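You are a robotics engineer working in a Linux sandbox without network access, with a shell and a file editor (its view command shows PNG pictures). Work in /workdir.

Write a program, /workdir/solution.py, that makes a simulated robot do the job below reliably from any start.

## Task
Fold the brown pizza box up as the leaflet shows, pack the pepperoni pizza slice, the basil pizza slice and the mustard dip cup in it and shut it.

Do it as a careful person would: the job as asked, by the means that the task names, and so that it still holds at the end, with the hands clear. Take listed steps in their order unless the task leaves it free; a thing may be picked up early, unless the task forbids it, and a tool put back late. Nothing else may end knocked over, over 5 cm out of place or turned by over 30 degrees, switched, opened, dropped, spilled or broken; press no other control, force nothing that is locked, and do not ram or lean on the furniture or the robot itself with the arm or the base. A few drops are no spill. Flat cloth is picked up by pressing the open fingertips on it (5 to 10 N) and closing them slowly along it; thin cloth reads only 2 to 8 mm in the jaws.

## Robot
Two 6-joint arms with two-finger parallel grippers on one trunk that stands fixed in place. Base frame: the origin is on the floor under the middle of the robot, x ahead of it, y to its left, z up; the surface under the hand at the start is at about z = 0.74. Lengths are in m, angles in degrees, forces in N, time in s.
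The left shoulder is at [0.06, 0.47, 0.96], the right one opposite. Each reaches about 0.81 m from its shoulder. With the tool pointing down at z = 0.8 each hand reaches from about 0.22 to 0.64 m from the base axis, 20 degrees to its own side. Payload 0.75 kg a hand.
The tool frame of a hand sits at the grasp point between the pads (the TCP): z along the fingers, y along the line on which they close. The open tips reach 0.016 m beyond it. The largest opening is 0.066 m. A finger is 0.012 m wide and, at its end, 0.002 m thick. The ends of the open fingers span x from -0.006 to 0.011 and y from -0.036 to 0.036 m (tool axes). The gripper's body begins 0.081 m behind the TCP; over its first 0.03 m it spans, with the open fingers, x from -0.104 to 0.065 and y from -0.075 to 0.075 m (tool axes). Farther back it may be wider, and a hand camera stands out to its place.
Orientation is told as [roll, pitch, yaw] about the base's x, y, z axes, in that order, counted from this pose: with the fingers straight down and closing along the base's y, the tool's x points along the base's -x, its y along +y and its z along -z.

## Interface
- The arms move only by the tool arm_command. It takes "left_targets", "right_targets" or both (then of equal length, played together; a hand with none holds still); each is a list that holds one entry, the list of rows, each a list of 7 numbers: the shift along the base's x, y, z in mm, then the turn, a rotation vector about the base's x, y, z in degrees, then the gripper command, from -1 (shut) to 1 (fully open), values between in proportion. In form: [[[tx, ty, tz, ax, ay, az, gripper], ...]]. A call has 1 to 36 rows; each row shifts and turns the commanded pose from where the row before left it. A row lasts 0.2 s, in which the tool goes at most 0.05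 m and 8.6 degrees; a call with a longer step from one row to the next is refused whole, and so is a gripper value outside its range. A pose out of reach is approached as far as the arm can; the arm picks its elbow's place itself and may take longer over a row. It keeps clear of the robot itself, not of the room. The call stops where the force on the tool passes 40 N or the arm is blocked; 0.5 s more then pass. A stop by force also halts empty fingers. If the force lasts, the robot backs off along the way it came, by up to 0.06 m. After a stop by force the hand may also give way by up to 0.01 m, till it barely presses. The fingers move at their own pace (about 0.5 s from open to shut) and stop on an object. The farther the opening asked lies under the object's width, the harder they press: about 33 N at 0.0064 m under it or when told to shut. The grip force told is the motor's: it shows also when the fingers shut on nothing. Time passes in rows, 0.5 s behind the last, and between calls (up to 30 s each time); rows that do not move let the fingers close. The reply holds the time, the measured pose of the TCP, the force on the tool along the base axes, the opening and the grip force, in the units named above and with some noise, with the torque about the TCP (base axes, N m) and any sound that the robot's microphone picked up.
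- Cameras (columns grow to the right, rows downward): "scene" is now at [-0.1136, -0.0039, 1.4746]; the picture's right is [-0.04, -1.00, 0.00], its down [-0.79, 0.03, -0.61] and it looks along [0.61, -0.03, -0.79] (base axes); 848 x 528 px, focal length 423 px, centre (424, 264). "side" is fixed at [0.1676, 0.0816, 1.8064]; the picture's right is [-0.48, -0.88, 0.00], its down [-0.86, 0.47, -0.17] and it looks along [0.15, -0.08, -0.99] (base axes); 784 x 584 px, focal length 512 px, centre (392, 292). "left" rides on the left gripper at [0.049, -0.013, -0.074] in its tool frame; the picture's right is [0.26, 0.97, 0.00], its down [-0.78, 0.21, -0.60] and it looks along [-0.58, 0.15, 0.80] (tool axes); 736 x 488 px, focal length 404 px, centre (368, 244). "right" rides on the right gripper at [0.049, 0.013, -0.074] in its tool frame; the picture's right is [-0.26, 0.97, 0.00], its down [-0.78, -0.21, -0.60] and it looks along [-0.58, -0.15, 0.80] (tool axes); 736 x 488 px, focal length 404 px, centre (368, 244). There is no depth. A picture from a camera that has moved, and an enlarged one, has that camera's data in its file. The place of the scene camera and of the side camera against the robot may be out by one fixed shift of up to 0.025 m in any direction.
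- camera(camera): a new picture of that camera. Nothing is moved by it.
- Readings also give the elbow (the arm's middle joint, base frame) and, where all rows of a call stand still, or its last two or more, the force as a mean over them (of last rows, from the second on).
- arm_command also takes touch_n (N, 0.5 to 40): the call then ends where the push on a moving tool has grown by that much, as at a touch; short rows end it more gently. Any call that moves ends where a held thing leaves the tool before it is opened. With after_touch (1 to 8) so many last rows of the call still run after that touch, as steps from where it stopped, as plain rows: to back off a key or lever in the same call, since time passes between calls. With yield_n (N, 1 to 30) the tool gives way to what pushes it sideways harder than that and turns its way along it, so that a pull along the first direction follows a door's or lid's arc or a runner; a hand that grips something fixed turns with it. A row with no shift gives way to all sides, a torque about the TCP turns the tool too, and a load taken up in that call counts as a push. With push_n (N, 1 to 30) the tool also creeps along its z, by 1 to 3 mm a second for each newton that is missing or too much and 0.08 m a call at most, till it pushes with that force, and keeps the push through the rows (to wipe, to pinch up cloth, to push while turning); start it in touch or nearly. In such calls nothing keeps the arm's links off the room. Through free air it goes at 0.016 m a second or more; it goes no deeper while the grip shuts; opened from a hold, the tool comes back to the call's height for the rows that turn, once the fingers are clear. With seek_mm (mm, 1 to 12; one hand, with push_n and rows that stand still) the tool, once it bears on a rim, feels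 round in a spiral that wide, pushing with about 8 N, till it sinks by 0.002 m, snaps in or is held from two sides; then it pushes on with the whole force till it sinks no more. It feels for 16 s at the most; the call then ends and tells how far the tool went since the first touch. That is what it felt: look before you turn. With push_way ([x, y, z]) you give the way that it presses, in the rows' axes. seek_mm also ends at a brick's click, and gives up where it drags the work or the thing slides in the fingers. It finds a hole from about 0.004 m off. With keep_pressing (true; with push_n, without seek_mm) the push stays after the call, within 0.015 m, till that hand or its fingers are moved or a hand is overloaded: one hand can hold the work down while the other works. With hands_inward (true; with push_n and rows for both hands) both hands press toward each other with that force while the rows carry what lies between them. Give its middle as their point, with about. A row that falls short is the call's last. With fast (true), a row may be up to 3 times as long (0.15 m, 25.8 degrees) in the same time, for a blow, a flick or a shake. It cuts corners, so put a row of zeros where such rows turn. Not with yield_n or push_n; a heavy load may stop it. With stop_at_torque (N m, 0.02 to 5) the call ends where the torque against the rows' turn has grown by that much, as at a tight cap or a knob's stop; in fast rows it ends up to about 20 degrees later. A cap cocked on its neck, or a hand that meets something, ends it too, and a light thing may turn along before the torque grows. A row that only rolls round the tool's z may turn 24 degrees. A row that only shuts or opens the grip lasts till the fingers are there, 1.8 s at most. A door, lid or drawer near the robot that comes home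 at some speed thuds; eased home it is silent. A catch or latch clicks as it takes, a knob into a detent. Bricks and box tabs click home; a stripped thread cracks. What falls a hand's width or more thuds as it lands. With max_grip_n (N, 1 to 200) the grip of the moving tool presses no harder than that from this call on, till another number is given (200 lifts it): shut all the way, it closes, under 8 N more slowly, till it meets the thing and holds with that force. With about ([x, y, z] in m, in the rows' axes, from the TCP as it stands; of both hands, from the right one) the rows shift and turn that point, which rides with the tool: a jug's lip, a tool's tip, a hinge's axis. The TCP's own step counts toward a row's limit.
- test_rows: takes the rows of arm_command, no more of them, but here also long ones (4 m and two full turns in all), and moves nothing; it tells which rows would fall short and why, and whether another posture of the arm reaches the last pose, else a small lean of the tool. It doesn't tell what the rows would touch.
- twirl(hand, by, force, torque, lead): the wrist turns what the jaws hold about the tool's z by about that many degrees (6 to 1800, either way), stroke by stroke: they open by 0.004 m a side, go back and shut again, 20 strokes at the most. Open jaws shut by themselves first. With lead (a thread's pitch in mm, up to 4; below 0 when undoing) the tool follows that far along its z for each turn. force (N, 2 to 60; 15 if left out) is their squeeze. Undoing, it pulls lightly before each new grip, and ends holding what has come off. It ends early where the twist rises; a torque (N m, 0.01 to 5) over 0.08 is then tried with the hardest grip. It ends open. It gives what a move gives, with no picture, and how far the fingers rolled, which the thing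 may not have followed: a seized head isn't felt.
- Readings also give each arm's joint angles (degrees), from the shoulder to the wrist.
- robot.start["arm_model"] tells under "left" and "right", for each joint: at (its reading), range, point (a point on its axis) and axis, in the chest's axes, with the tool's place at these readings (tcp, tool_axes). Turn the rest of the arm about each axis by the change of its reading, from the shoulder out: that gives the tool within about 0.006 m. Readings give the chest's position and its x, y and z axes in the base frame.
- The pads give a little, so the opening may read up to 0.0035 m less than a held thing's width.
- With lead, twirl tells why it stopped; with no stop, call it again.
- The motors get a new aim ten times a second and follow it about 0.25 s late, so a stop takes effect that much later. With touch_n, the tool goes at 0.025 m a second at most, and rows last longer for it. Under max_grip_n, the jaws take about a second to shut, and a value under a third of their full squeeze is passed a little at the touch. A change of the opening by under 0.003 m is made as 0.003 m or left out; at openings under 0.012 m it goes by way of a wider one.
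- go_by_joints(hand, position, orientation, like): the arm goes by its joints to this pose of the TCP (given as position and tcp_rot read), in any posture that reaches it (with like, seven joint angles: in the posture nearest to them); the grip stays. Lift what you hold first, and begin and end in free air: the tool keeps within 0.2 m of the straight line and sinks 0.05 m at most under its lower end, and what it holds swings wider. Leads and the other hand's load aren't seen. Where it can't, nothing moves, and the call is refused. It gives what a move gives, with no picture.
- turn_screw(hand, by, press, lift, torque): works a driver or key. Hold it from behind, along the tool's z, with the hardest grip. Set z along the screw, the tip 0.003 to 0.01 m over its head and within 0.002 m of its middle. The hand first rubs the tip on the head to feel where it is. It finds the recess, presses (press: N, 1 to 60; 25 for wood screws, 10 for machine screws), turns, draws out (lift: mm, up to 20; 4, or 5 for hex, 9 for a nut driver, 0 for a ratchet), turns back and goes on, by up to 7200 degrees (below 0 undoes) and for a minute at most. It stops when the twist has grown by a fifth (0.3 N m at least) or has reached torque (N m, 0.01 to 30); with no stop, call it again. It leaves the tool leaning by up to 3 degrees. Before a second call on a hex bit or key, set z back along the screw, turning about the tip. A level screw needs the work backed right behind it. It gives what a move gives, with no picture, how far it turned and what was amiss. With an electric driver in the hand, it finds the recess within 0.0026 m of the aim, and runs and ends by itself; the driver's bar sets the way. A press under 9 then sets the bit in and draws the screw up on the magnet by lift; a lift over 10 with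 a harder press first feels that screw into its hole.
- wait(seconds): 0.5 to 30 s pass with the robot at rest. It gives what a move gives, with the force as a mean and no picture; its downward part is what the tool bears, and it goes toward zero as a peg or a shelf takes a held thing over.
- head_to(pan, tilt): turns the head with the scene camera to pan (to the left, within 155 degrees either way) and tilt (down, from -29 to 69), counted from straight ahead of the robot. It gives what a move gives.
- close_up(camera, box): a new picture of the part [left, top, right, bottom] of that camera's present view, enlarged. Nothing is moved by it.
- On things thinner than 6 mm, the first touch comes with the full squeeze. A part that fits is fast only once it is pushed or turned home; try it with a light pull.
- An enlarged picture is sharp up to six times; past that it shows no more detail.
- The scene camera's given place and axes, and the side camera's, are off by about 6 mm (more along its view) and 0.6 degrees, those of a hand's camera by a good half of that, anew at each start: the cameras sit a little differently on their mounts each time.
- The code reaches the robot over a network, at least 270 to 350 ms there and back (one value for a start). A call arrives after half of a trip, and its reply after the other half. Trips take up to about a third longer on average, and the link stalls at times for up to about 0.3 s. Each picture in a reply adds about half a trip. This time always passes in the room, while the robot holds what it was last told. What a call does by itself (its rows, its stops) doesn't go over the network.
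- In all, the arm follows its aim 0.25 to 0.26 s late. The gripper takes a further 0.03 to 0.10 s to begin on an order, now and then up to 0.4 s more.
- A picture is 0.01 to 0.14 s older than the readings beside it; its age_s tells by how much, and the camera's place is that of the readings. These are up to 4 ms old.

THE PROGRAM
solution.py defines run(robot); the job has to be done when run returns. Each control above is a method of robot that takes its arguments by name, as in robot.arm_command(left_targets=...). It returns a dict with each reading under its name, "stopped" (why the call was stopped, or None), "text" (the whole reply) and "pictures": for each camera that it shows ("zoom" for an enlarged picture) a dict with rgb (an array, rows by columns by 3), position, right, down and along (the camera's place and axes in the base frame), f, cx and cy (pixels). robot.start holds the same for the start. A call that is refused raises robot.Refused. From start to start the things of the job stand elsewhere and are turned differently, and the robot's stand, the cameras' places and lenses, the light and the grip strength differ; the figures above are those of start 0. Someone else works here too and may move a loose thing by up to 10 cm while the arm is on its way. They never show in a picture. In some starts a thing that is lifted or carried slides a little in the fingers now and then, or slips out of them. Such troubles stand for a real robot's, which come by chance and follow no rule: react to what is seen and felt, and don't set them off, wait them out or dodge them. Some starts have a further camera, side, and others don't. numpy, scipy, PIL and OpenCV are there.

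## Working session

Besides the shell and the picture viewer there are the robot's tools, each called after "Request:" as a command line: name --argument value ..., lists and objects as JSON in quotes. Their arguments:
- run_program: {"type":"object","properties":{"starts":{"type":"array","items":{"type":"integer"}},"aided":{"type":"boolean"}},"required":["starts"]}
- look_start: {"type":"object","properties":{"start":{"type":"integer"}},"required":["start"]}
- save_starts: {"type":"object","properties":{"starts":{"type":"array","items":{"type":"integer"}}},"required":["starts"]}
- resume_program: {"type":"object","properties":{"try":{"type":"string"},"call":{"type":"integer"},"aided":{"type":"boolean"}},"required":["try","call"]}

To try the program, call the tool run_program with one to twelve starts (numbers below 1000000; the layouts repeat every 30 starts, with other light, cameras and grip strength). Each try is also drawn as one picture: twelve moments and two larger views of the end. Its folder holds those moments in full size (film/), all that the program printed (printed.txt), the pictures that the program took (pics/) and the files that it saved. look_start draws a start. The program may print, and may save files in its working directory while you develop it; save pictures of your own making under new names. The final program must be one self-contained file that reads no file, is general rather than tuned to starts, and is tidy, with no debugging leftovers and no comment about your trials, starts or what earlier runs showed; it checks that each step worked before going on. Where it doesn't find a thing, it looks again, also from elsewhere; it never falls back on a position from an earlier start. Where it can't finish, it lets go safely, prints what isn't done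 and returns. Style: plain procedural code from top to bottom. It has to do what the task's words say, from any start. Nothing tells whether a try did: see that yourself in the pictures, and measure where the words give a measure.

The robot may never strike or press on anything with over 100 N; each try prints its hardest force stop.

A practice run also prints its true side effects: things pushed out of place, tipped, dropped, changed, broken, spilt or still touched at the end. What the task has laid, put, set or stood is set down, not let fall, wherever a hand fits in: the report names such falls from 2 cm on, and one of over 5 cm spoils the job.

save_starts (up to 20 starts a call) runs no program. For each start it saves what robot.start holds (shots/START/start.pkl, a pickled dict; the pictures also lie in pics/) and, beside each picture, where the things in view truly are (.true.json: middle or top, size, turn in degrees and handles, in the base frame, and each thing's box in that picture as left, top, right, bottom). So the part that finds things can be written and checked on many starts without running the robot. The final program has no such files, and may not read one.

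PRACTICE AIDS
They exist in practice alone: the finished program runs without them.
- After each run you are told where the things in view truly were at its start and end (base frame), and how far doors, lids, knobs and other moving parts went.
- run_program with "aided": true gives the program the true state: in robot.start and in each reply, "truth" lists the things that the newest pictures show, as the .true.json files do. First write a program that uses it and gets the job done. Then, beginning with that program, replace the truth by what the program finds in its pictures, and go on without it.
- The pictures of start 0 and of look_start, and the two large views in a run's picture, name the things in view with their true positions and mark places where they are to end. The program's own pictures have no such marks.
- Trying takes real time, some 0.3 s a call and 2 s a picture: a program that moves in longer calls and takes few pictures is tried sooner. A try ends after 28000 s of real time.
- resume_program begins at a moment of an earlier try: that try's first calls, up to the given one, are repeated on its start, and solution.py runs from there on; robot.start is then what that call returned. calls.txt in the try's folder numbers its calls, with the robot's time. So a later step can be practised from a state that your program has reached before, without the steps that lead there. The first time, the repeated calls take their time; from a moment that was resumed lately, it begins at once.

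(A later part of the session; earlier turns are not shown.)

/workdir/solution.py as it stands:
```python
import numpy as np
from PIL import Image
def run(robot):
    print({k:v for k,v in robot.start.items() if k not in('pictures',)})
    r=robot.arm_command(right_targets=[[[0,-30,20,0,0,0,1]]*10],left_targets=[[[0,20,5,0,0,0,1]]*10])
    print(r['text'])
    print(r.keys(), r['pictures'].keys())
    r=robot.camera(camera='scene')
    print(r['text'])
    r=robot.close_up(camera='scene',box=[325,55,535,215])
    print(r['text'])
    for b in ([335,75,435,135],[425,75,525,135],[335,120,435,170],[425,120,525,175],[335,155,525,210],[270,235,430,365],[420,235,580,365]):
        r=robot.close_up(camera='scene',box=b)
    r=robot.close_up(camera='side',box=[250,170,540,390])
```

View /tmp/rect.png

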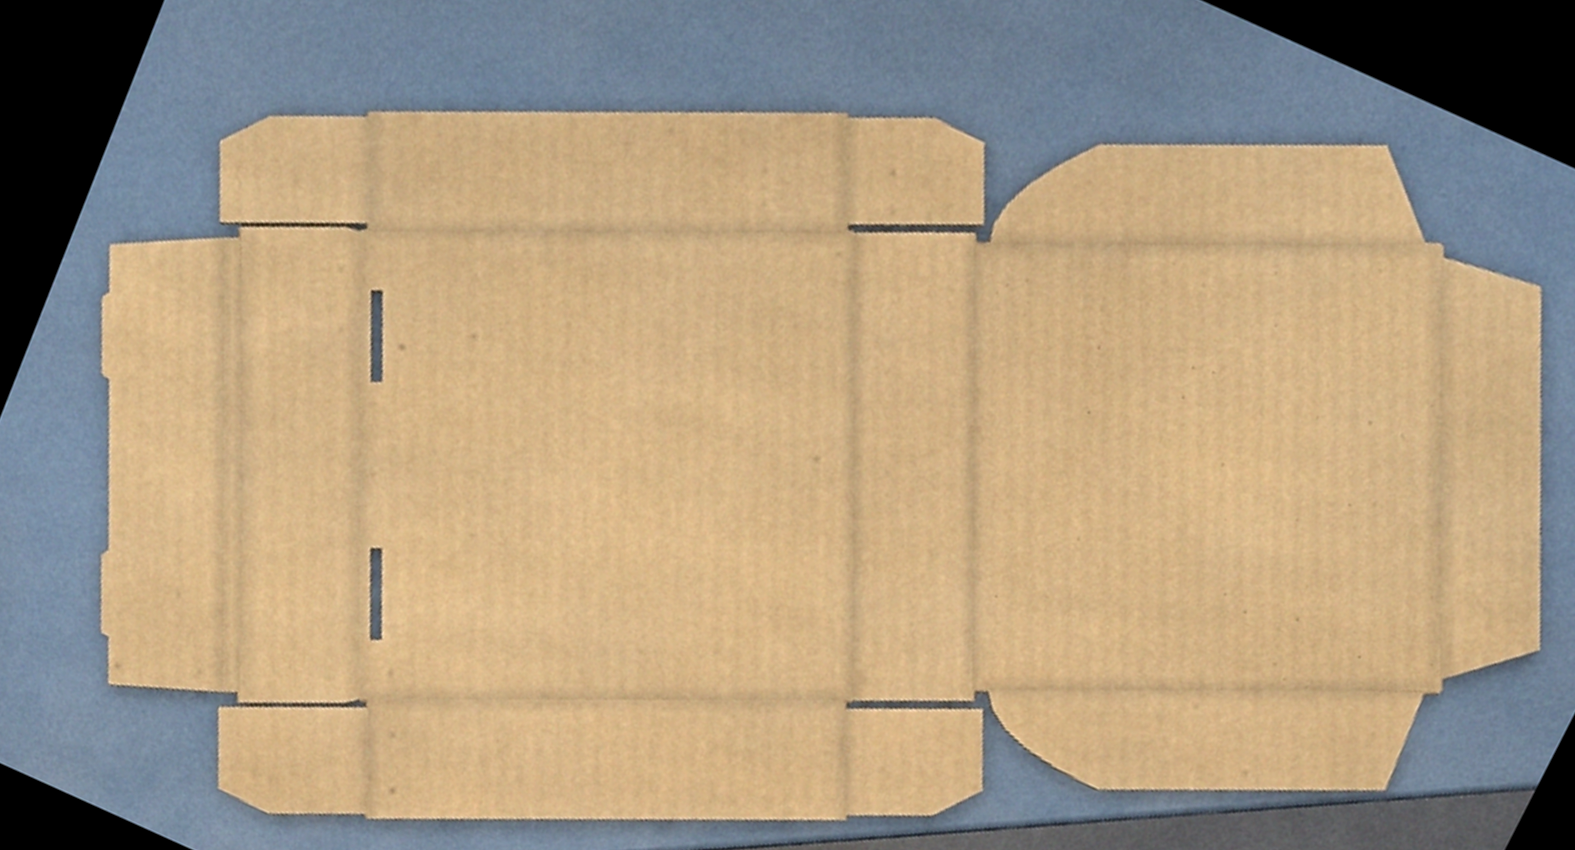

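```bash
mkdir -p /workdir/dev; cd /workdir; cat > dev/lib0.py <<'E'
import numpy as np, pickle, time
from scipy.spatial.transform import Rotation as Rot
np.set_printoptions(suppress=True,precision=4,linewidth=200)
R0=np.diag([-1.,1,-1])
S={}
LOG=[]
def rpy(r,p,y): return Rot.from_euler('xyz',[r,p,y],degrees=True).as_matrix()@R0
def rv(v): return Rot.from_rotvec(v,degrees=True).as_matrix()
def pose(h,r=None):
    r=r or S['r']; return np.array(r[h+'_position']),rpy(*r[h+'_tcp_rot'])
def note(r,tag=''):
    if 'left_position' in r: S['r']=r
    LOG.append((tag,{k:v for k,v in r.items() if k!='pictures'},{k:{a:b for a,b in p.items() if a!='rgb'} for k,p in r.get('pictures',{}).items()},{h:S[h] for h in('left','right') if h in S}))
    return r
def init(robot):
    S['robot']=robot; note(robot.start)
    for h in('left','right'): S[h]=(*pose(h),robot.start[h+'_grip_width']/.033-1)
def rows_to(a,b,step=.04,turn=8,n=1):
    v=Rot.from_matrix(b[1]@a[1].T).as_rotvec(degrees=True);d=b[0]-a[0]
    n=max(n,int(np.ceil(max(np.linalg.norm(d)/step,np.linalg.norm(v)/turn))))
    return [[*(d*1000/n),*(v/n),float(np.clip(b[2],-1,1))]]*n
def go(step=.04,turn=8,kw={},n=1,**hands):
    rows={}
    for h,ws in hands.items():
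        if isinstance(ws,tuple): ws=[ws]
        rows[h]=[]
        for w in ws:
            w=tuple(S[h][i] if w[i] is None else (np.array(w[i],float) if i<2 else w[i]) for i in range(3))
            rows[h]+=rows_to(S[h],w,step,turn,n); S[h]=w
    N=max(map(len,rows.values()))
    for h in rows: rows[h]+=[[0]*6+[rows[h][-1][6]]]*(N-len(rows[h]))
    for i in range(0,N,36):
        r=note(S['robot'].arm_command(**{h+'_targets':[[[float(x) for x in q] for q in rows[h][i:i+36]]] for h in rows},**kw))
        if r['stopped']: print('STOP',r['stopped']); break
    return r
def show(tag,*hs):
    r=S['r']
    for h in hs:
        p,R=pose(h)
        print(tag,h,'t',r['clock'],'p',p,'err',((p-S[h][0])*1000).round(1),Rot.from_matrix(R@S[h][1].T).as_rotvec(degrees=True).round(1),'F',r[h+'_ft_force'],'w',r[h+'_grip_width'],r[h+'_grip_force'])
def cam(c,tag=''): return note(S['robot'].camera(camera=c),tag)
def zoom(c,P,half):
    pc=S['robot'].start['pictures'][c];d=np.array(P)-pc['position'];z=d@pc['along']
    u=pc['f']*(d@pc['right'])/z+pc['cx'];v=pc['f']*(d@pc['down'])/z+pc['cy'];a=pc['f']*half/z
    H,W=pc['rgb'].shape[:2];b=a*H/W
    return note(S['robot'].close_up(camera=c,box=[int(max(0,u-a)),int(max(0,v-b)),int(min(W,u+a)),int(min(H,v+b))]))
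def dump(): pickle.dump(LOG,open('log.pkl','wb'))
E
cat > dev/e1.py <<'E'
def run(robot):
    init(robot)
    t=time.time()
    go(left=([.35,.45,1.05],R0,1),right=([.3,-.05,1.1],R0,1));show('a','left','right')
    print(time.time()-t)
    # gripper views
    view=np.array(robot.start['pictures']['scene']['along'])
    for o,g in (((0,-40,0),1),((0,-40,0),-1)):
        go(right=([.3,-.05,1.1],rpy(*o),g));go(right=(None,None,g),n=3);show('v','right');zoom('scene',[.27,-.05,1.14],.17);cam('right')
    go(right=([.3,-.05,1.1],rpy(0,-40,0)@rv([0,0,90]),-1));show('v','right');zoom('scene',[.27,-.05,1.14],.17)
    go(right=([.3,-.05,1.1],rpy(0,-40,0)@rv([0,0,90]),1));go(right=(None,None,1),n=3);show('v','right');zoom('scene',[.27,-.05,1.14],.17)
    go(right=([.3,-.05,1.0],R0,1));show('v','right')
    for i in range(5): go(right=(S['right'][0]+[0,0,-.002],None,1));show('dz','right')
    for i in range(5): go(right=(S['right'][0]+[0,0,.002],None,1));show('dz','right')
    for i in range(5): go(right=(S['right'][0]+[0.002,0,0],None,1));show('dx','right')
    for i in range(5): go(right=(S['right'][0]+[0,0.002,0],None,1));show('dy','right')
    print(time.time()-t)
    dump()
E
cat dev/lib0.py dev/e1.py > solution.py
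```

```text
(no output)
```

Request:
run_program --starts '[0]' --aided true

```text
start 0: the program ran to its end; ended at 41 s after 35 calls; force stops 0; side effects: none; picture: runs/003_start0/film.png
truly, at the start (base frame, m): brown pizza box middle [0.387, 0.065, 0.741], turned 176.0 degrees; pepperoni pizza slice middle [0.351, 0.388, 0.75], turned -86.0 degrees; brown pizza box inside top [0.386, 0.063, 0.743], turned 176.0 degrees; basil pizza slice middle [0.444, 0.413, 0.75], turned 85.0 degrees; mustard dip cup middle [0.506, -0.392, 0.754], turned 157.0 degrees; brown pizza box right back ear middle [0.259, -0.049, 0.741], turned to 0.0 degrees (shut 90.0, open 0.0); brown pizza box back wall middle [0.377, -0.058, 0.741], turned to -0.0 degrees (shut 90.0, open 0.0); brown pizza box right lid wing middle [0.26, -0.171, 0.741], turned to 0.0 degrees (shut 90.0, open 0.0); brown pizza box right side middle [0.269, 0.074, 0.741], turned to 0.0 degrees (shut 90.0, open 0.0); brown pizza box lid middle [0.368, -0.176, 0.741], turned to 0.0 degrees (shut 90.0, open 0.0); brown pizza box left back ear middle [0.495, -0.067, 0.741], turned to 0.0 degrees (shut 90.0, open 0.0); brown pizza box inner wall middle [0.4, 0.242, 0.741], turned to 0.0 degrees (shut 90.0, open 0.0); brown pizza box wall top middle [0.398, 0.215, 0.741], turned to -0.0 degrees (shut 90.0, open 0.0); brown pizza box front wall middle [0.396, 0.188, 0.741], turned to -0.0 degrees (shut 90.0, open 0.0); brown pizza box left lid wing middle [0.476, -0.188, 0.741], turned to 0.0 degrees (shut 90.0, open 0.0); brown pizza box lid flap middle [0.359, -0.289, 0.741], turned to 0.0 degrees (shut 90.0, open 0.0)
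truly, at the end (base frame, m): brown pizza box middle [0.387, 0.065, 0.741], turned 176.0 degrees; pepperoni pizza slice middle [0.351, 0.388, 0.75], turned -86.0 degrees; brown pizza box inside top [0.386, 0.063, 0.743], turned 176.0 degrees; basil pizza slice middle [0.444, 0.413, 0.75], turned 85.0 degrees; mustard dip cup middle [0.506, -0.392, 0.754], turned 157.0 degrees; brown pizza box right back ear middle [0.259, -0.049, 0.741], turned to 0.0 degrees (shut 90.0, open 0.0); brown pizza box back wall middle [0.377, -0.058, 0.741], turned to -0.0 degrees (shut 90.0, open 0.0); brown pizza box right side middle [0.269, 0.074, 0.741], turned to 0.0 degrees (shut 90.0, open 0.0); brown pizza box right lid wing middle [0.26, -0.171, 0.741], turned to 0.0 degrees (shut 90.0, open 0.0); brown pizza box lid middle [0.368, -0.176, 0.741], turned to 0.0 degrees (shut 90.0, open 0.0); brown pizza box left back ear middle [0.495, -0.067, 0.741], turned to 0.0 degrees (shut 90.0, open 0.0); brown pizza box left side middle [0.504, 0.055, 0.741], turned to 0.0 degrees (shut 90.0, open 0.0); brown pizza box left lid wing middle [0.476, -0.188, 0.741], turned to 0.0 degrees (shut 90.0, open 0.0); brown pizza box right front ear middle [0.279, 0.198, 0.741], turned to -0.0 degrees (shut 90.0, open 0.0); brown pizza box front wall middle [0.396, 0.188, 0.741], turned to -0.0 degrees (shut 90.0, open 0.0); brown pizza box lid flap middle [0.359, -0.289, 0.741], turned to 0.0 degrees (shut 90.0, open 0.0)
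truly, parts that move: brown pizza box right back ear turns from 90 (shut) to 0 (open) degrees: 0 at the start, 0 to 0 on the way, 0 at the end; brown pizza box back wall turns from 90 (shut) to 0 (open) degrees: -0 at the start, -0 to -0 on the way, -0 at the end; brown pizza box right lid wing turns from 90 (shut) to 0 (open) degrees: 0 at the start, 0 to 0 on the way, 0 at the end; brown pizza box right side turns from 90 (shut) to 0 (open) degrees: 0 at the start, 0 to 0 on the way, 0 at the end; brown pizza box lid turns from 90 (shut) to 0 (open) degrees: 0 at the start, 0 to 0 on the way, 0 at the end; brown pizza box left back ear turns from 90 (shut) to 0 (open) degrees: 0 at the start, 0 to 0 on the way, 0 at the end; brown pizza box inner wall turns from 90 (shut) to 0 (open) degrees: 0 at the start, 0 to 0 on the way, 0 at the end; brown pizza box wall top turns from 90 (shut) to 0 (open) degrees: -0 at the start, -0 to -0 on the way, -0 at the end
 1.1008] err [1.6 1.1 0.8] [-1.5 -0.6 -0.5] F [0.4, -0.4, 0.2] w 0.0659 0.1
v right t 20.5 p [ 0.2988 -0.0498  1.0012] err [-1.2  0.2  1.2] [ 0.2 -0.2 -0.1] F [-2.3, -5.8, -2.4] w 0.0659 0.1
dz right t 21.5 p [ 0.2987 -0.0496  1.0013] err [-1.3  0.4  3.3] [ 0.2 -0.1  0. ] F [-1.5, -2.8, -0.9] w 0.0659 0.0
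dz right t 22.5 p [ 0.2992 -0.0485  1.0009] err [-0.8  1.5  4.9] [ 0.5 -0.2 -0.1] F [0.6, -0.1, 0.9] w 0.0659 0.1
dz right t 23.5 p [ 0.2998 -0.0482  1.0002] err [-0.2  1.8  6.2] [ 0.6 -0.3 -0.1] F [0.5, 0.2, 1.9] w 0.0659 0.1
dz right t 24.5 p [ 0.2997 -0.0485  0.9966] err [-0.3  1.5  4.6] [ 0.5 -0.2 -0.1] F [0.6, 1.5, 1.0] w 0.0659 0.1
dz right t 25.5 p [ 0.3    -0.0481  0.9954] err [0.  1.9 5.4] [ 0.7 -0.3 -0.1] F [0.8, 0.9, 2.1] w 0.0659 0.1
dz right t 26.5 p [ 0.2999 -0.0483  0.9949] err [-0.1  1.7  2.9] [ 0.6 -0.3 -0.1] F [-0.3, -1.0, -0.5] w 0.0659 0.0
dz right t 27.5 p [ 0.2993 -0.0493  0.9947] err [-0.7  0.7  0.7] [ 0.3 -0.1 -0.1] F [-1.4, -3.2, -0.7] w 0.0659 0.0
dz right t 28.5 p [ 0.2994 -0.0498  0.9964] err [-0.6  0.2  0.4] [0.1 0.  0. ] F [-2.5, -4.0, -2.1] w 0.0659 0.1
dz right t 29.5 p [ 0.2994 -0.0496  0.9981] err [-0.6  0.4  0.1] [0.2 0.  0. ] F [-2.6, -3.6, -1.8] w 0.0659 0.0
dz right t 30.5 p [ 0.2996 -0.0494  1.    ] err [-0.4  0.6  0. ] [0.2 0.  0. ] F [-2.4, -4.7, -1.5] w 0.0659 0.1
dx right t 31.5 p [ 0.3005 -0.0492  1.0014] err [-1.5  0.8  1.4] [ 0.3 -0.1  0. ] F [-3.9, -4.5, -1.9] w 0.0659 0.0
dx right t 32.5 p [ 0.3027 -0.0496  1.0008] err [-1.3  0.4  0.8] [ 0.2 -0.1  0. ] F [-2.5, -3.7, -1.8] w 0.0659 0.1
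dx right t 33.5 p [ 0.3048 -0.0493  1.0016] err [-1.2  0.7  1.6] [ 0.2 -0.1  0. ] F [-2.7, -4.6, -1.9] w 0.0659 0.1
dx right t 34.5 p [ 0.3064 -0.0493  1.001 ] err [-1.6  0.7  1. ] [ 0.2 -0.1  0. ] F [-3.0, -4.3, -1.2] w 0.0659 0.0
dx right t 35.5 p [ 0.3084 -0.0495  1.0017] err [-1.6  0.5  1.7] [0.2 0.  0. ] F [-3.4, -4.9, -1.6] w 0.0659 0.0
dy right t 36.5 p [ 0.3092 -0.0482  1.0012] err [-0.8 -0.2  1.2] [ 0.2 -0.1  0. ] F [-2.3, -4.8, -1.5] w 0.0659 0.2
dy right t 37.5 p [ 0.3101 -0.0466  1.0009] err [ 0.1 -0.6  0.9] [0.2 0.  0. ] F [-2.4, -4.8, -1.2] w 0.0659 0.0
dy right t 38.5 p [ 0.3113 -0.0444  1.001 ] err [ 1.3 -0.4  1. ] [ 0.3 -0.1  0. ] F [-3.3, -4.6, -0.5] w 0.0659 0.1
dy right t 39.5 p [ 0.311  -0.0431  1.0016] err [ 1.  -1.1  1.6] [ 0.3 -0.1 -0.1] F [-1.9, -5.8, -2.3] w 0.0659 0.1
dy right t 40.5 p [ 0.3115 -0.041   1.0012] err [ 1.5 -1.   1.2] [ 0.2 -0.  -0.1] F [-2.0, -5.1, -1.3] w 0.0659 0.0
26.60234570503235
```

```bash
cd /workdir; head -9 runs/003_start0/printed.txt; ls runs/003_start0/pics/*png; cat > dev/mont.py <<'E'
import sys,cv2,numpy as np
# mont.py cols width gain files...
c=int(sys.argv[1]);w=int(sys.argv[2]);g=float(sys.argv[3]);fs=sys.argv[4:]
ims=[]
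for f in fs:
    im=cv2.imread(f);h=int(w*.66);s=min(w/im.shape[1],h/im.shape[0]);im=cv2.resize(im,None,fx=s,fy=s,interpolation=cv2.INTER_AREA)
    im=(255*(im/255.)**(1/g)).astype('u1');o=np.zeros((h,w,3),'u1');o[:im.shape[0],:im.shape[1]]=im[:h,:w]
    cv2.putText(o,f.split('/')[-1][:-4],(4,14),0,.5,(0,255,255),1);ims.append(o)
while len(ims)%c: ims.append(0*ims[0])
cv2.imwrite('/tmp/m.png',np.vstack([np.hstack(ims[i:i+c]) for i in range(0,len(ims),c)]))
E
python3 dev/mont.py 2 800 1.6 $(ls runs/003_start0/pics/*png | grep -v 000_)
```

```text
a left t 1.9 p [0.3528 0.4489 1.0518] err [ 2.8 -1.1  1.8] [-0.2 -0.   0.1] F [2.4, -0.4, 1.4] w 0.066 0.0
a right t 1.9 p [ 0.3001 -0.0479  1.1035] err [0.1 2.1 3.5] [ 0.2 -0.2  0. ] F [-2.9, -6.1, -3.8] w 0.066 0.0
1.0886948108673096
v right t 5.1 p [ 0.3012 -0.0447  1.0942] err [ 1.2  5.3 -5.8] [-1.   0.4  0.5] F [1.2, 4.5, 1.6] w 0.066 0.0
v right t 8.8 p [ 0.3015 -0.0456  1.0951] err [ 1.5  4.4 -4.9] [-1.   0.1  0.7] F [0.4, 2.5, -1.3] w 0.0 23.0
v right t 12.9 p [ 0.3015 -0.049   1.1007] err [1.5 1.  0.7] [-1.6 -0.6 -0.4] F [-0.7, -4.0, -2.7] w 0.0 22.6
v right t 16.6 p [ 0.3016 -0.0489  1.1008] err [1.6 1.1 0.8] [-1.5 -0.6 -0.5] F [0.4, -0.4, 0.2] w 0.0659 0.1
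v right t 20.5 p [ 0.2988 -0.0498  1.0012] err [-1.2  0.2  1.2] [ 0.2 -0.2 -0.1] F [-2.3, -5.8, -2.4] w 0.0659 0.1
dz right t 21.5 p [ 0.2987 -0.0496  1.0013] err [-1.3  0.4  3.3] [ 0.2 -0.1  0. ] F [-1.5, -2.8, -0.9] w 0.0659 0.0
runs/003_start0/pics/000_left.png
runs/003_start0/pics/000_right.png
runs/003_start0/pics/000_scene.png
runs/003_start0/pics/000_side.png
runs/003_start0/pics/005_zoom.png
runs/003_start0/pics/006_right.png
runs/003_start0/pics/009_zoom.png
runs/003_start0/pics/010_right.png
runs/003_start0/pics/013_zoom.png
runs/003_start0/pics/016_zoom.png
```

View /tmp/m.png

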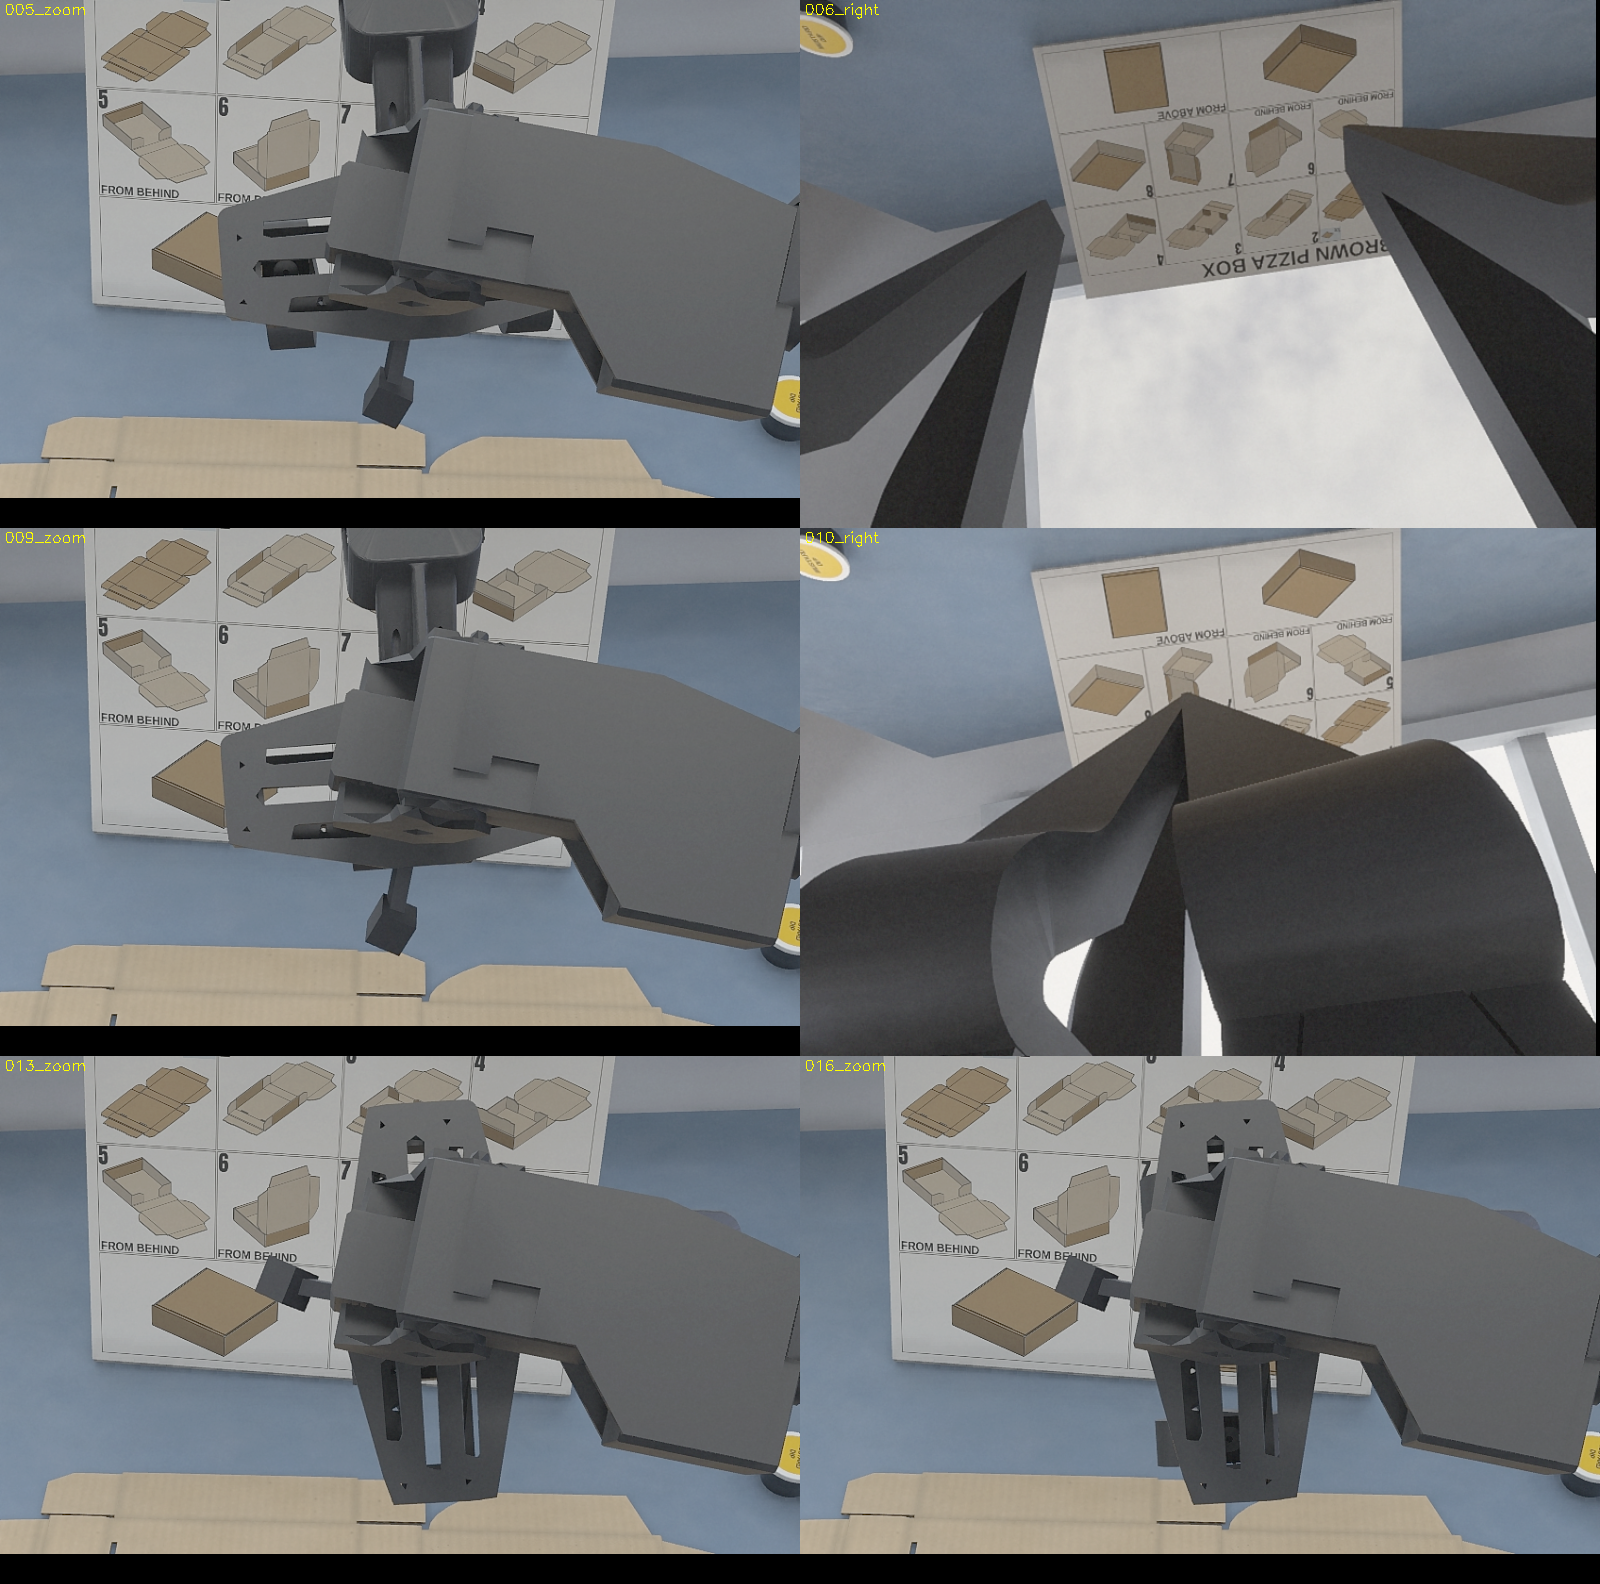

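```bash
cd /workdir; cat > dev/e2.py <<'E'
def run(robot):
    init(robot)
    go(left=([.35,.45,1.05],R0,1),right=([.3,-.1,1.0],R0,1))
    if SIDEVIEWS:
      for R,g in ((rpy(0,45,0),1),(rpy(0,45,0),-1),(rpy(0,45,0)@rv([0,0,90]),-1),(rpy(0,45,0)@rv([0,0,-90]),-1)):
        go(right=([.22,-.08,1.0],R,g));go(right=(None,None,g),n=3);show('v','right');zoom('scene',[.27,-.08,1.05],.19)
    rng=np.random.default_rng(1)
    for h,o,s in(('right','left',-1),('left','right',1)):
        go(**{o:([.35,-s*.45,1.05],R0,1),h:([.3,s*.1,1.0],R0,1)})
        for i in range(22):
            p=np.array([rng.uniform(.27,.47),rng.uniform(-.2,.22),rng.uniform(.8,.93)])
            R=rpy(rng.uniform(-30,30)-s*10,rng.uniform(-20,30),0)@rv([0,0,rng.uniform(-90,90)+s*30])
            go(**{h:(p,R,1)});go(**{h:(None,None,1)});cam(h,'cal')
    dump()
SIDEVIEWS=True
E
cat dev/lib0.py dev/e2.py > solution.py
```

```text
(no output)
```

Request:
run_program --starts '[0]' --aided true

```text
start 0: the program ran to its end; ended at 196 s after 147 calls; force stops 0; side effects: none; picture: runs/004_start0/film.png
truly, at the start (base frame, m): brown pizza box middle [0.387, 0.065, 0.741], turned 176.0 degrees; pepperoni pizza slice middle [0.351, 0.388, 0.75], turned -86.0 degrees; brown pizza box inside top [0.386, 0.063, 0.743], turned 176.0 degrees; basil pizza slice middle [0.444, 0.413, 0.75], turned 85.0 degrees; mustard dip cup middle [0.506, -0.392, 0.754], turned 157.0 degrees; brown pizza box right back ear middle [0.259, -0.049, 0.741], turned to 0.0 degrees (shut 90.0, open 0.0); brown pizza box back wall middle [0.377, -0.058, 0.741], turned to -0.0 degrees (shut 90.0, open 0.0); brown pizza box right lid wing middle [0.26, -0.171, 0.741], turned to 0.0 degrees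 (shut 90.0, open 0.0); brown pizza box right side middle [0.269, 0.074, 0.741], turned to 0.0 degrees (shut 90.0, open 0.0); brown pizza box lid middle [0.368, -0.176, 0.741], turned to 0.0 degrees (shut 90.0, open 0.0); brown pizza box left back ear middle [0.495, -0.067, 0.741], turned to 0.0 degrees (shut 90.0, open 0.0); brown pizza box inner wall middle [0.4, 0.242, 0.741], turned to 0.0 degrees (shut 90.0, open 0.0); brown pizza box wall top middle [0.398, 0.215, 0.741], turned to -0.0 degrees (shut 90.0, open 0.0); brown pizza box front wall middle [0.396, 0.188, 0.741], turned to -0.0 degrees (shut 90.0, open 0.0); brown pizza box left lid wing middle [0.476, -0.188, 0.741], turned to 0.0 degrees (shut 90.0, open 0.0); brown pizza box lid flap middle [0.359, -0.289, 0.741], turned to 0.0 degrees (shut 90.0, open 0.0)
truly, at the end (base frame, m): brown pizza box middle [0.387, 0.065, 0.741], turned 176.0 degrees; pepperoni pizza slice middle [0.351, 0.388, 0.75], turned -86.0 degrees; brown pizza box inside top [0.386, 0.063, 0.743], turned 176.0 degrees; basil pizza slice middle [0.444, 0.413, 0.75], turned 85.0 degrees; mustard dip cup middle [0.506, -0.392, 0.754], turned 157.0 degrees; brown pizza box right side middle [0.269, 0.074, 0.741], turned to 0.0 degrees (shut 90.0, open 0.0); brown pizza box right front ear middle [0.279, 0.198, 0.741], turned to -0.0 degrees (shut 90.0, open 0.0); brown pizza box front wall middle [0.396, 0.188, 0.741], turned to -0.0 degrees (shut 90.0, open 0.0); brown pizza box wall top middle [0.398, 0.215, 0.741], turned to -0.0 degrees (shut 90.0, open 0.0); brown pizza box right back ear middle [0.259, -0.049, 0.741], turned to 0.0 degrees (shut 90.0, open 0.0); brown pizza box inner wall middle [0.4, 0.242, 0.741], turned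 to 0.0 degrees (shut 90.0, open 0.0); brown pizza box back wall middle [0.377, -0.058, 0.741], turned to -0.0 degrees (shut 90.0, open 0.0); brown pizza box left side middle [0.504, 0.055, 0.741], turned to 0.0 degrees (shut 90.0, open 0.0); brown pizza box left front ear middle [0.514, 0.18, 0.741], turned to -0.0 degrees (shut 90.0, open 0.0); brown pizza box right lid wing middle [0.26, -0.171, 0.741], turned to 0.0 degrees (shut 90.0, open 0.0); brown pizza box left back ear middle [0.495, -0.067, 0.741], turned to 0.0 degrees (shut 90.0, open 0.0)
truly, parts that move: brown pizza box right back ear turns from 90 (shut) to 0 (open) degrees: 0 at the start, 0 to 0 on the way, 0 at the end; brown pizza box back wall turns from 90 (shut) to 0 (open) degrees: -0 at the start, -0 to -0 on the way, -0 at the end; brown pizza box right lid wing turns from 90 (shut) to 0 (open) degrees: 0 at the start, 0 to 0 on the way, 0 at the end; brown pizza box right side turns from 90 (shut) to 0 (open) degrees: 0 at the start, 0 to 0 on the way, 0 at the end; brown pizza box lid turns from 90 (shut) to 0 (open) degrees: 0 at the start, 0 to 0 on the way, 0 at the end; brown pizza box left back ear turns from 90 (shut) to 0 (open) degrees: 0 at the start, 0 to 0 on the way, 0 at the end; brown pizza box inner wall turns from 90 (shut) to 0 (open) degrees: 0 at the start, 0 to 0 on the way, 0 at the end; brown pizza box wall top turns from 90 (shut) to 0 (open) degrees: -0 at the start, -0 to -0 on the way, -0 at the end
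v right t 5.3 p [ 0.22   -0.0795  1.004 ] err [0.  0.5 4. ] [-0.  -0.7 -0.7] F [-2.5, -1.6, -0.4] w 0.066 0.1
v right t 8.6 p [ 0.22   -0.0794  1.004 ] err [0.  0.6 4. ] [ 0.1 -0.6 -0.6] F [-1.4, -0.3, -0.1] w 0.0 23.0
v right t 13.7 p [ 0.2218 -0.0798  1.0027] err [1.8 0.2 2.7] [-0.9 -0.7  0.4] F [-2.8, -4.0, -0.5] w 0.0 22.6
v right t 20.9 p [ 0.2199 -0.0797  1.0025] err [-0.1  0.3  2.5] [-0.8  1.4 -0.5] F [-3.3, -3.1, -0.9] w 0.0 22.2
```

```bash
cd /workdir; python3 dev/mont.py 2 800 1.8 runs/004_start0/pics/*zoom.png
```

```text
(no output)
```

View /tmp/m.png

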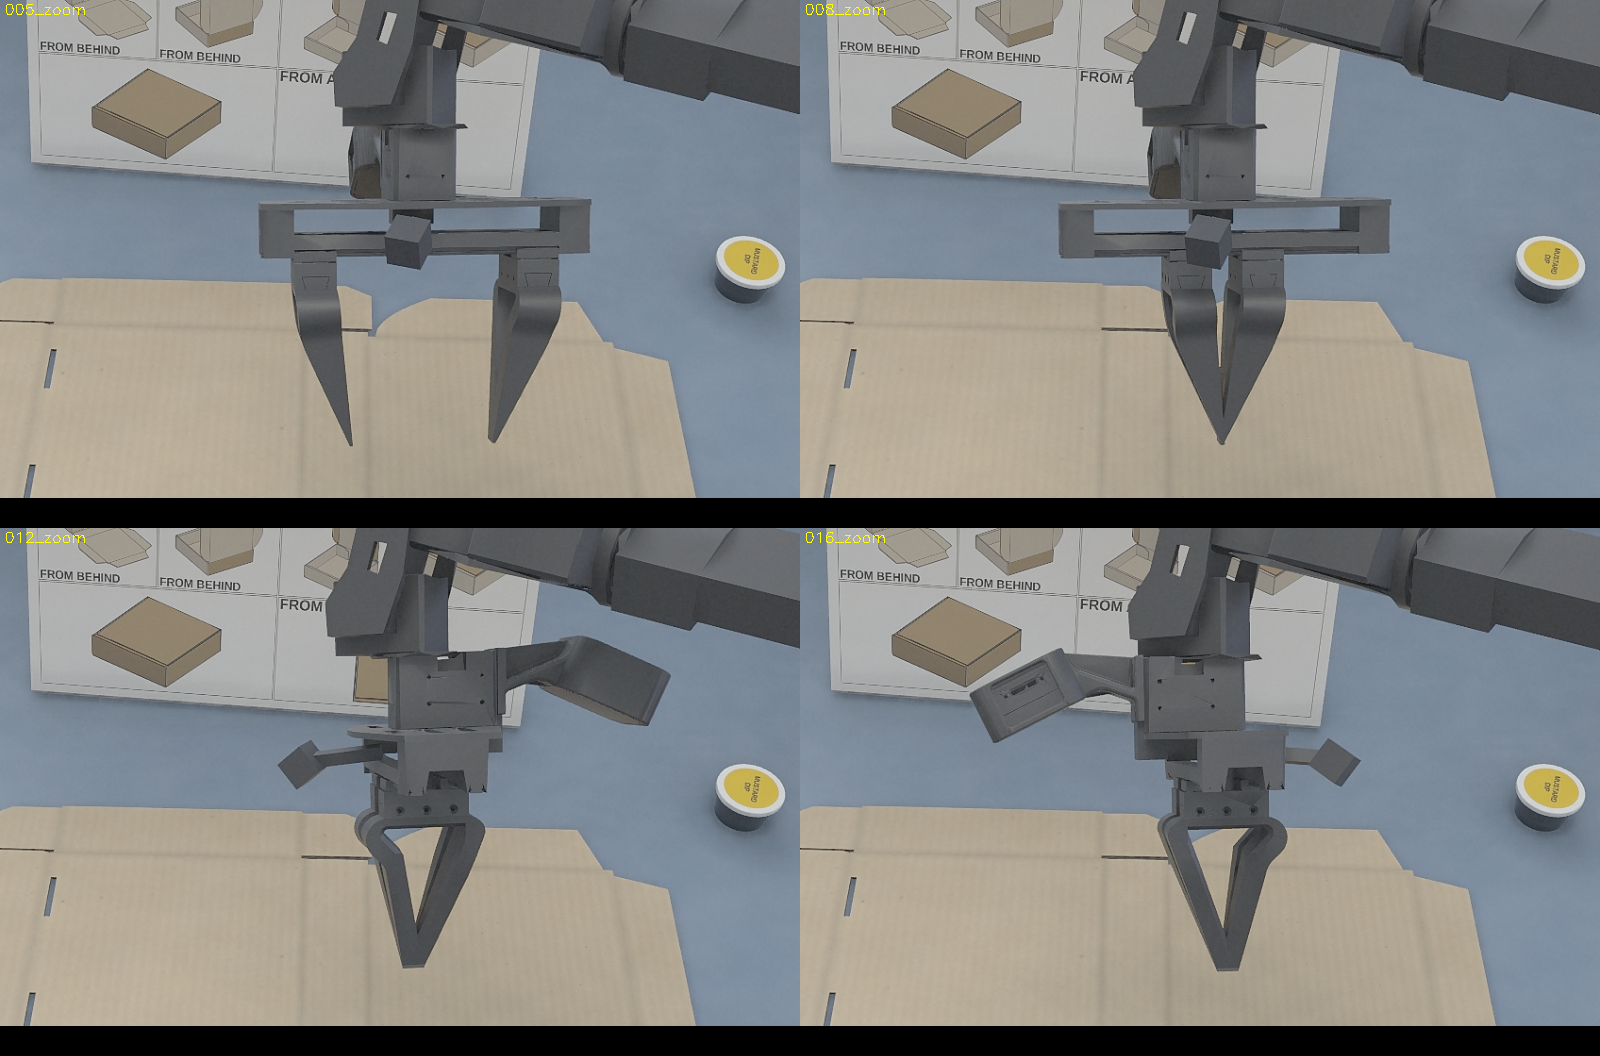

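```bash
cd /workdir; cat > dev/cal0.py <<'E'
import sys,pickle,json,glob,cv2,numpy as np
from scipy.spatial.transform import Rotation as Rot
from scipy.ndimage import map_coordinates,gaussian_filter
np.set_printoptions(suppress=True,precision=2,linewidth=200)
half=[(0,-199.7),(35,-199.7),(37,-203),(67,-203),(69,-199.7),(88.5,-199.7),(91,-153.7),(91,-147.5),(97.3,-147.5),(97.3,-155.5),(130,-155.5),(140,-135.5),(140,-96),(142,-96),(142,96),(140,96),(140,131.5),(130,151),(97.3,151),(97.3,147),(90,147),(90,154),(96,155.5),(103,160),(110,167),(120,180),(129,197),(129,313),(90,328),(90,335),(84.5,335),(73,374.5),(0,374.5)]
out=np.array(half+[(-x,y) for x,y in half[::-1][1:-1]])/1000
def samples(step=.004):
    P=[];N=[]
    for a,b in zip(out,np.roll(out,-1,0)):
        L=np.linalg.norm(b-a)
        if L<.009: continue
        n=max(1,int((L-.004)/step))
        for t in np.linspace(.003/L,1-.003/L,n): P.append(a+t*(b-a));N.append([(b-a)[1]/L,-(b-a)[0]/L])
    return np.array(P),np.array(N)
P2,N2=samples()
def fitcam(im,c,Rb,pb,dbg=None):
    im=gaussian_filter(im.astype('f4'),(1,1,0));r,g,b=im[...,2],im[...,1],im[...,0]
    q=(r-b)/(r+b+10);lum=im.sum(2)
    Rc=np.array([c['right'],c['down'],c['along']]).T;Rc=Rot.from_matrix(Rc).as_matrix();pc=np.array(c['position']);H,W=q.shape
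    def pr(X,Rc,pc):
        d=(X-pc)@Rc;return np.c_[c['f']*d[:,0]/d[:,2]+c['cx']-.5,c['f']*d[:,1]/d[:,2]+c['cy']-.5],d[:,2]
    N=np.c_[N2,0*N2[:,0]]@Rb.T
    X=np.c_[P2,0*P2[:,0]]@Rb.T+pb
    R,p=Rc.copy(),pc.copy()
    for w in(50,40,25,15,8,5,4,4):
        facing=((p-X)*N).sum(1)>0
        Xe=X+np.c_[0*facing,0*facing,np.where(facing,-.0013,.0013)]
        T=np.cross([0,0,1],N)
        u,z=pr(Xe,R,p);u2,_=pr(Xe+T*.001,R,p);t=u2-u;t/=np.linalg.norm(t,axis=1)[:,None];n=np.c_[t[:,1],-t[:,0]]
        n*=np.sign(((pr(Xe+N*.001,R,p)[0]-u)*n).sum(1))[:,None]
        ss=np.arange(-w-4,w+4.1,.5);U=u[:,None]+ss[None,:,None]*n[:,None]
        Q=map_coordinates(q,[U[...,1],U[...,0]],order=1,cval=np.nan)
        ins,ou=Q[:,:-16],Q[:,16:]
        sc=np.nan_to_num(Q[:,6:-10]-Q[:,10:-6])*((ins>.13)&(ou<-.09))
        k=sc.argmax(1);ok=(sc.max(1)>.06)&(z>.02)
        tg=u+n*ss[8:-8][k][:,None]
        if ok.sum()<20: return None
        for it in range(4):
            def res(x): return ((pr(Xe,Rot.from_rotvec(x[3:]).as_matrix()@R,p+x[:3])[0]-tg)*n).sum(1)[ok]
            r0=res(np.zeros(6));J=np.array([(res(e*1e-5)-r0)/1e-5 for e in np.eye(6)]).T
            wt=1/(1+(r0/(w/4))**2);A=J.T@(J*wt[:,None]);pri=np.diag([1/.02**2]*3+[1/.1**2]*3)*(w/4)**2
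            x=-np.linalg.solve(A+pri,J.T@(r0*wt));p=p+x[:3];R=Rot.from_rotvec(x[3:]).as_matrix()@R
    if dbg:
        o=im.astype('u1').copy()
        for a,k in zip(pr(Xe,R,p)[0],ok):
            if abs(a).max()<2000: cv2.circle(o,tuple(np.round(a).astype(int)),1,(0,255,0) if k else (0,0,255),-1)
        cv2.imwrite(dbg,o)
    return R,p,Rc,pc,ok.sum(),np.sqrt(np.mean(r0**2)),np.linalg.inv(A+pri)
if __name__=='__main__':
    d=sys.argv[1];L=pickle.load(open(d+'/log.pkl','rb'));T={}
    for l in L:
        for t in l[1].get('truth',[]): T[t['name']]=t
    v=np.array(T['brown pizza box lid flap']['pivot'])-T['brown pizza box inner wall']['pivot'];v/=np.linalg.norm(v)
    Rb=np.array([[v[1],-v[0],0],v,[0,0,1]]).T;pb=np.array(T['brown pizza box']['centre']);pb[2]=.7414
    res=[]
    for i,l in enumerate(L):
        if l[0]!='cal': continue
        h=list(l[2])[0];f=fitcam(cv2.imread(f'{d}/pics/{i:03d}_{h}.png'),l[2][h],Rb,pb,f'/tmp/c{i:03d}.png')
        if f is None: print(i,'fail');continue
        R,p,Rc,pc,n,e,C=f;rd=l[1] if h+'_position' in l[1] else L[i-1][1]
        tcp=np.array(rd[h+'_position']);dR=R@Rc.T;tt=p+dR@(tcp-pc)
        print(i,h,n,'%.2f'%e,'dTCP',(tt-tcp)*1000,'rot',Rot.from_matrix(dR).as_rotvec(degrees=True),'sd',np.sqrt(np.trace(C[:3,:3])).round(4)*1000,'q',np.round(rd[h+'_joint angles']))
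        res.append((h,rd,R,p,Rc,pc,C,n,e))
    pickle.dump((L[0][1],res),open(d+'/cal.pkl','wb'))
E
python3 dev/cal0.py runs/004_start0; python3 dev/mont.py 4 450 1 $(ls /tmp/c0*.png | head -12)
```

```text
[ WARN:0@0.205] global loadsave.cpp:275 findDecoder imread_('runs/004_start0/pics/017_right.png'): can't open/read file: check file path/integrity
Traceback (most recent call last):
  File "/workdir/dev/cal0.py", line 58, in <module>
    h=list(l[2])[0];f=fitcam(cv2.imread(f'{d}/pics/{i:03d}_{h}.png'),l[2][h],Rb,pb,f'/tmp/c{i:03d}.png')
                      ~~~~~~^^^^^^^^^^^^^^^^^^^^^^^^^^^^^^^^^^^^^^^^^^^^^^^^^^^^^^^^^^^^^^^^^^^^^^^^^^^^
  File "/workdir/dev/cal0.py", line 17, in fitcam
    im=gaussian_filter(im.astype('f4'),(1,1,0));r,g,b=im[...,2],im[...,1],im[...,0]
                       ^^^^^^^^^
AttributeError: 'NoneType' object has no attribute 'astype'
ls: cannot access '/tmp/c0*.png': No such file or directory
Traceback (most recent call last):
  File "/workdir/dev/mont.py", line 10, in <module>
    cv2.imwrite('/tmp/m.png',np.vstack([np.hstack(ims[i:i+c]) for i in range(0,len(ims),c)]))
                             ~~~~~~~~~^^^^^^^^^^^^^^^^^^^^^^^^^^^^^^^^^^^^^^^^^^^^^^^^^^^^^^
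ValueError: need at least one array to concatenate
```

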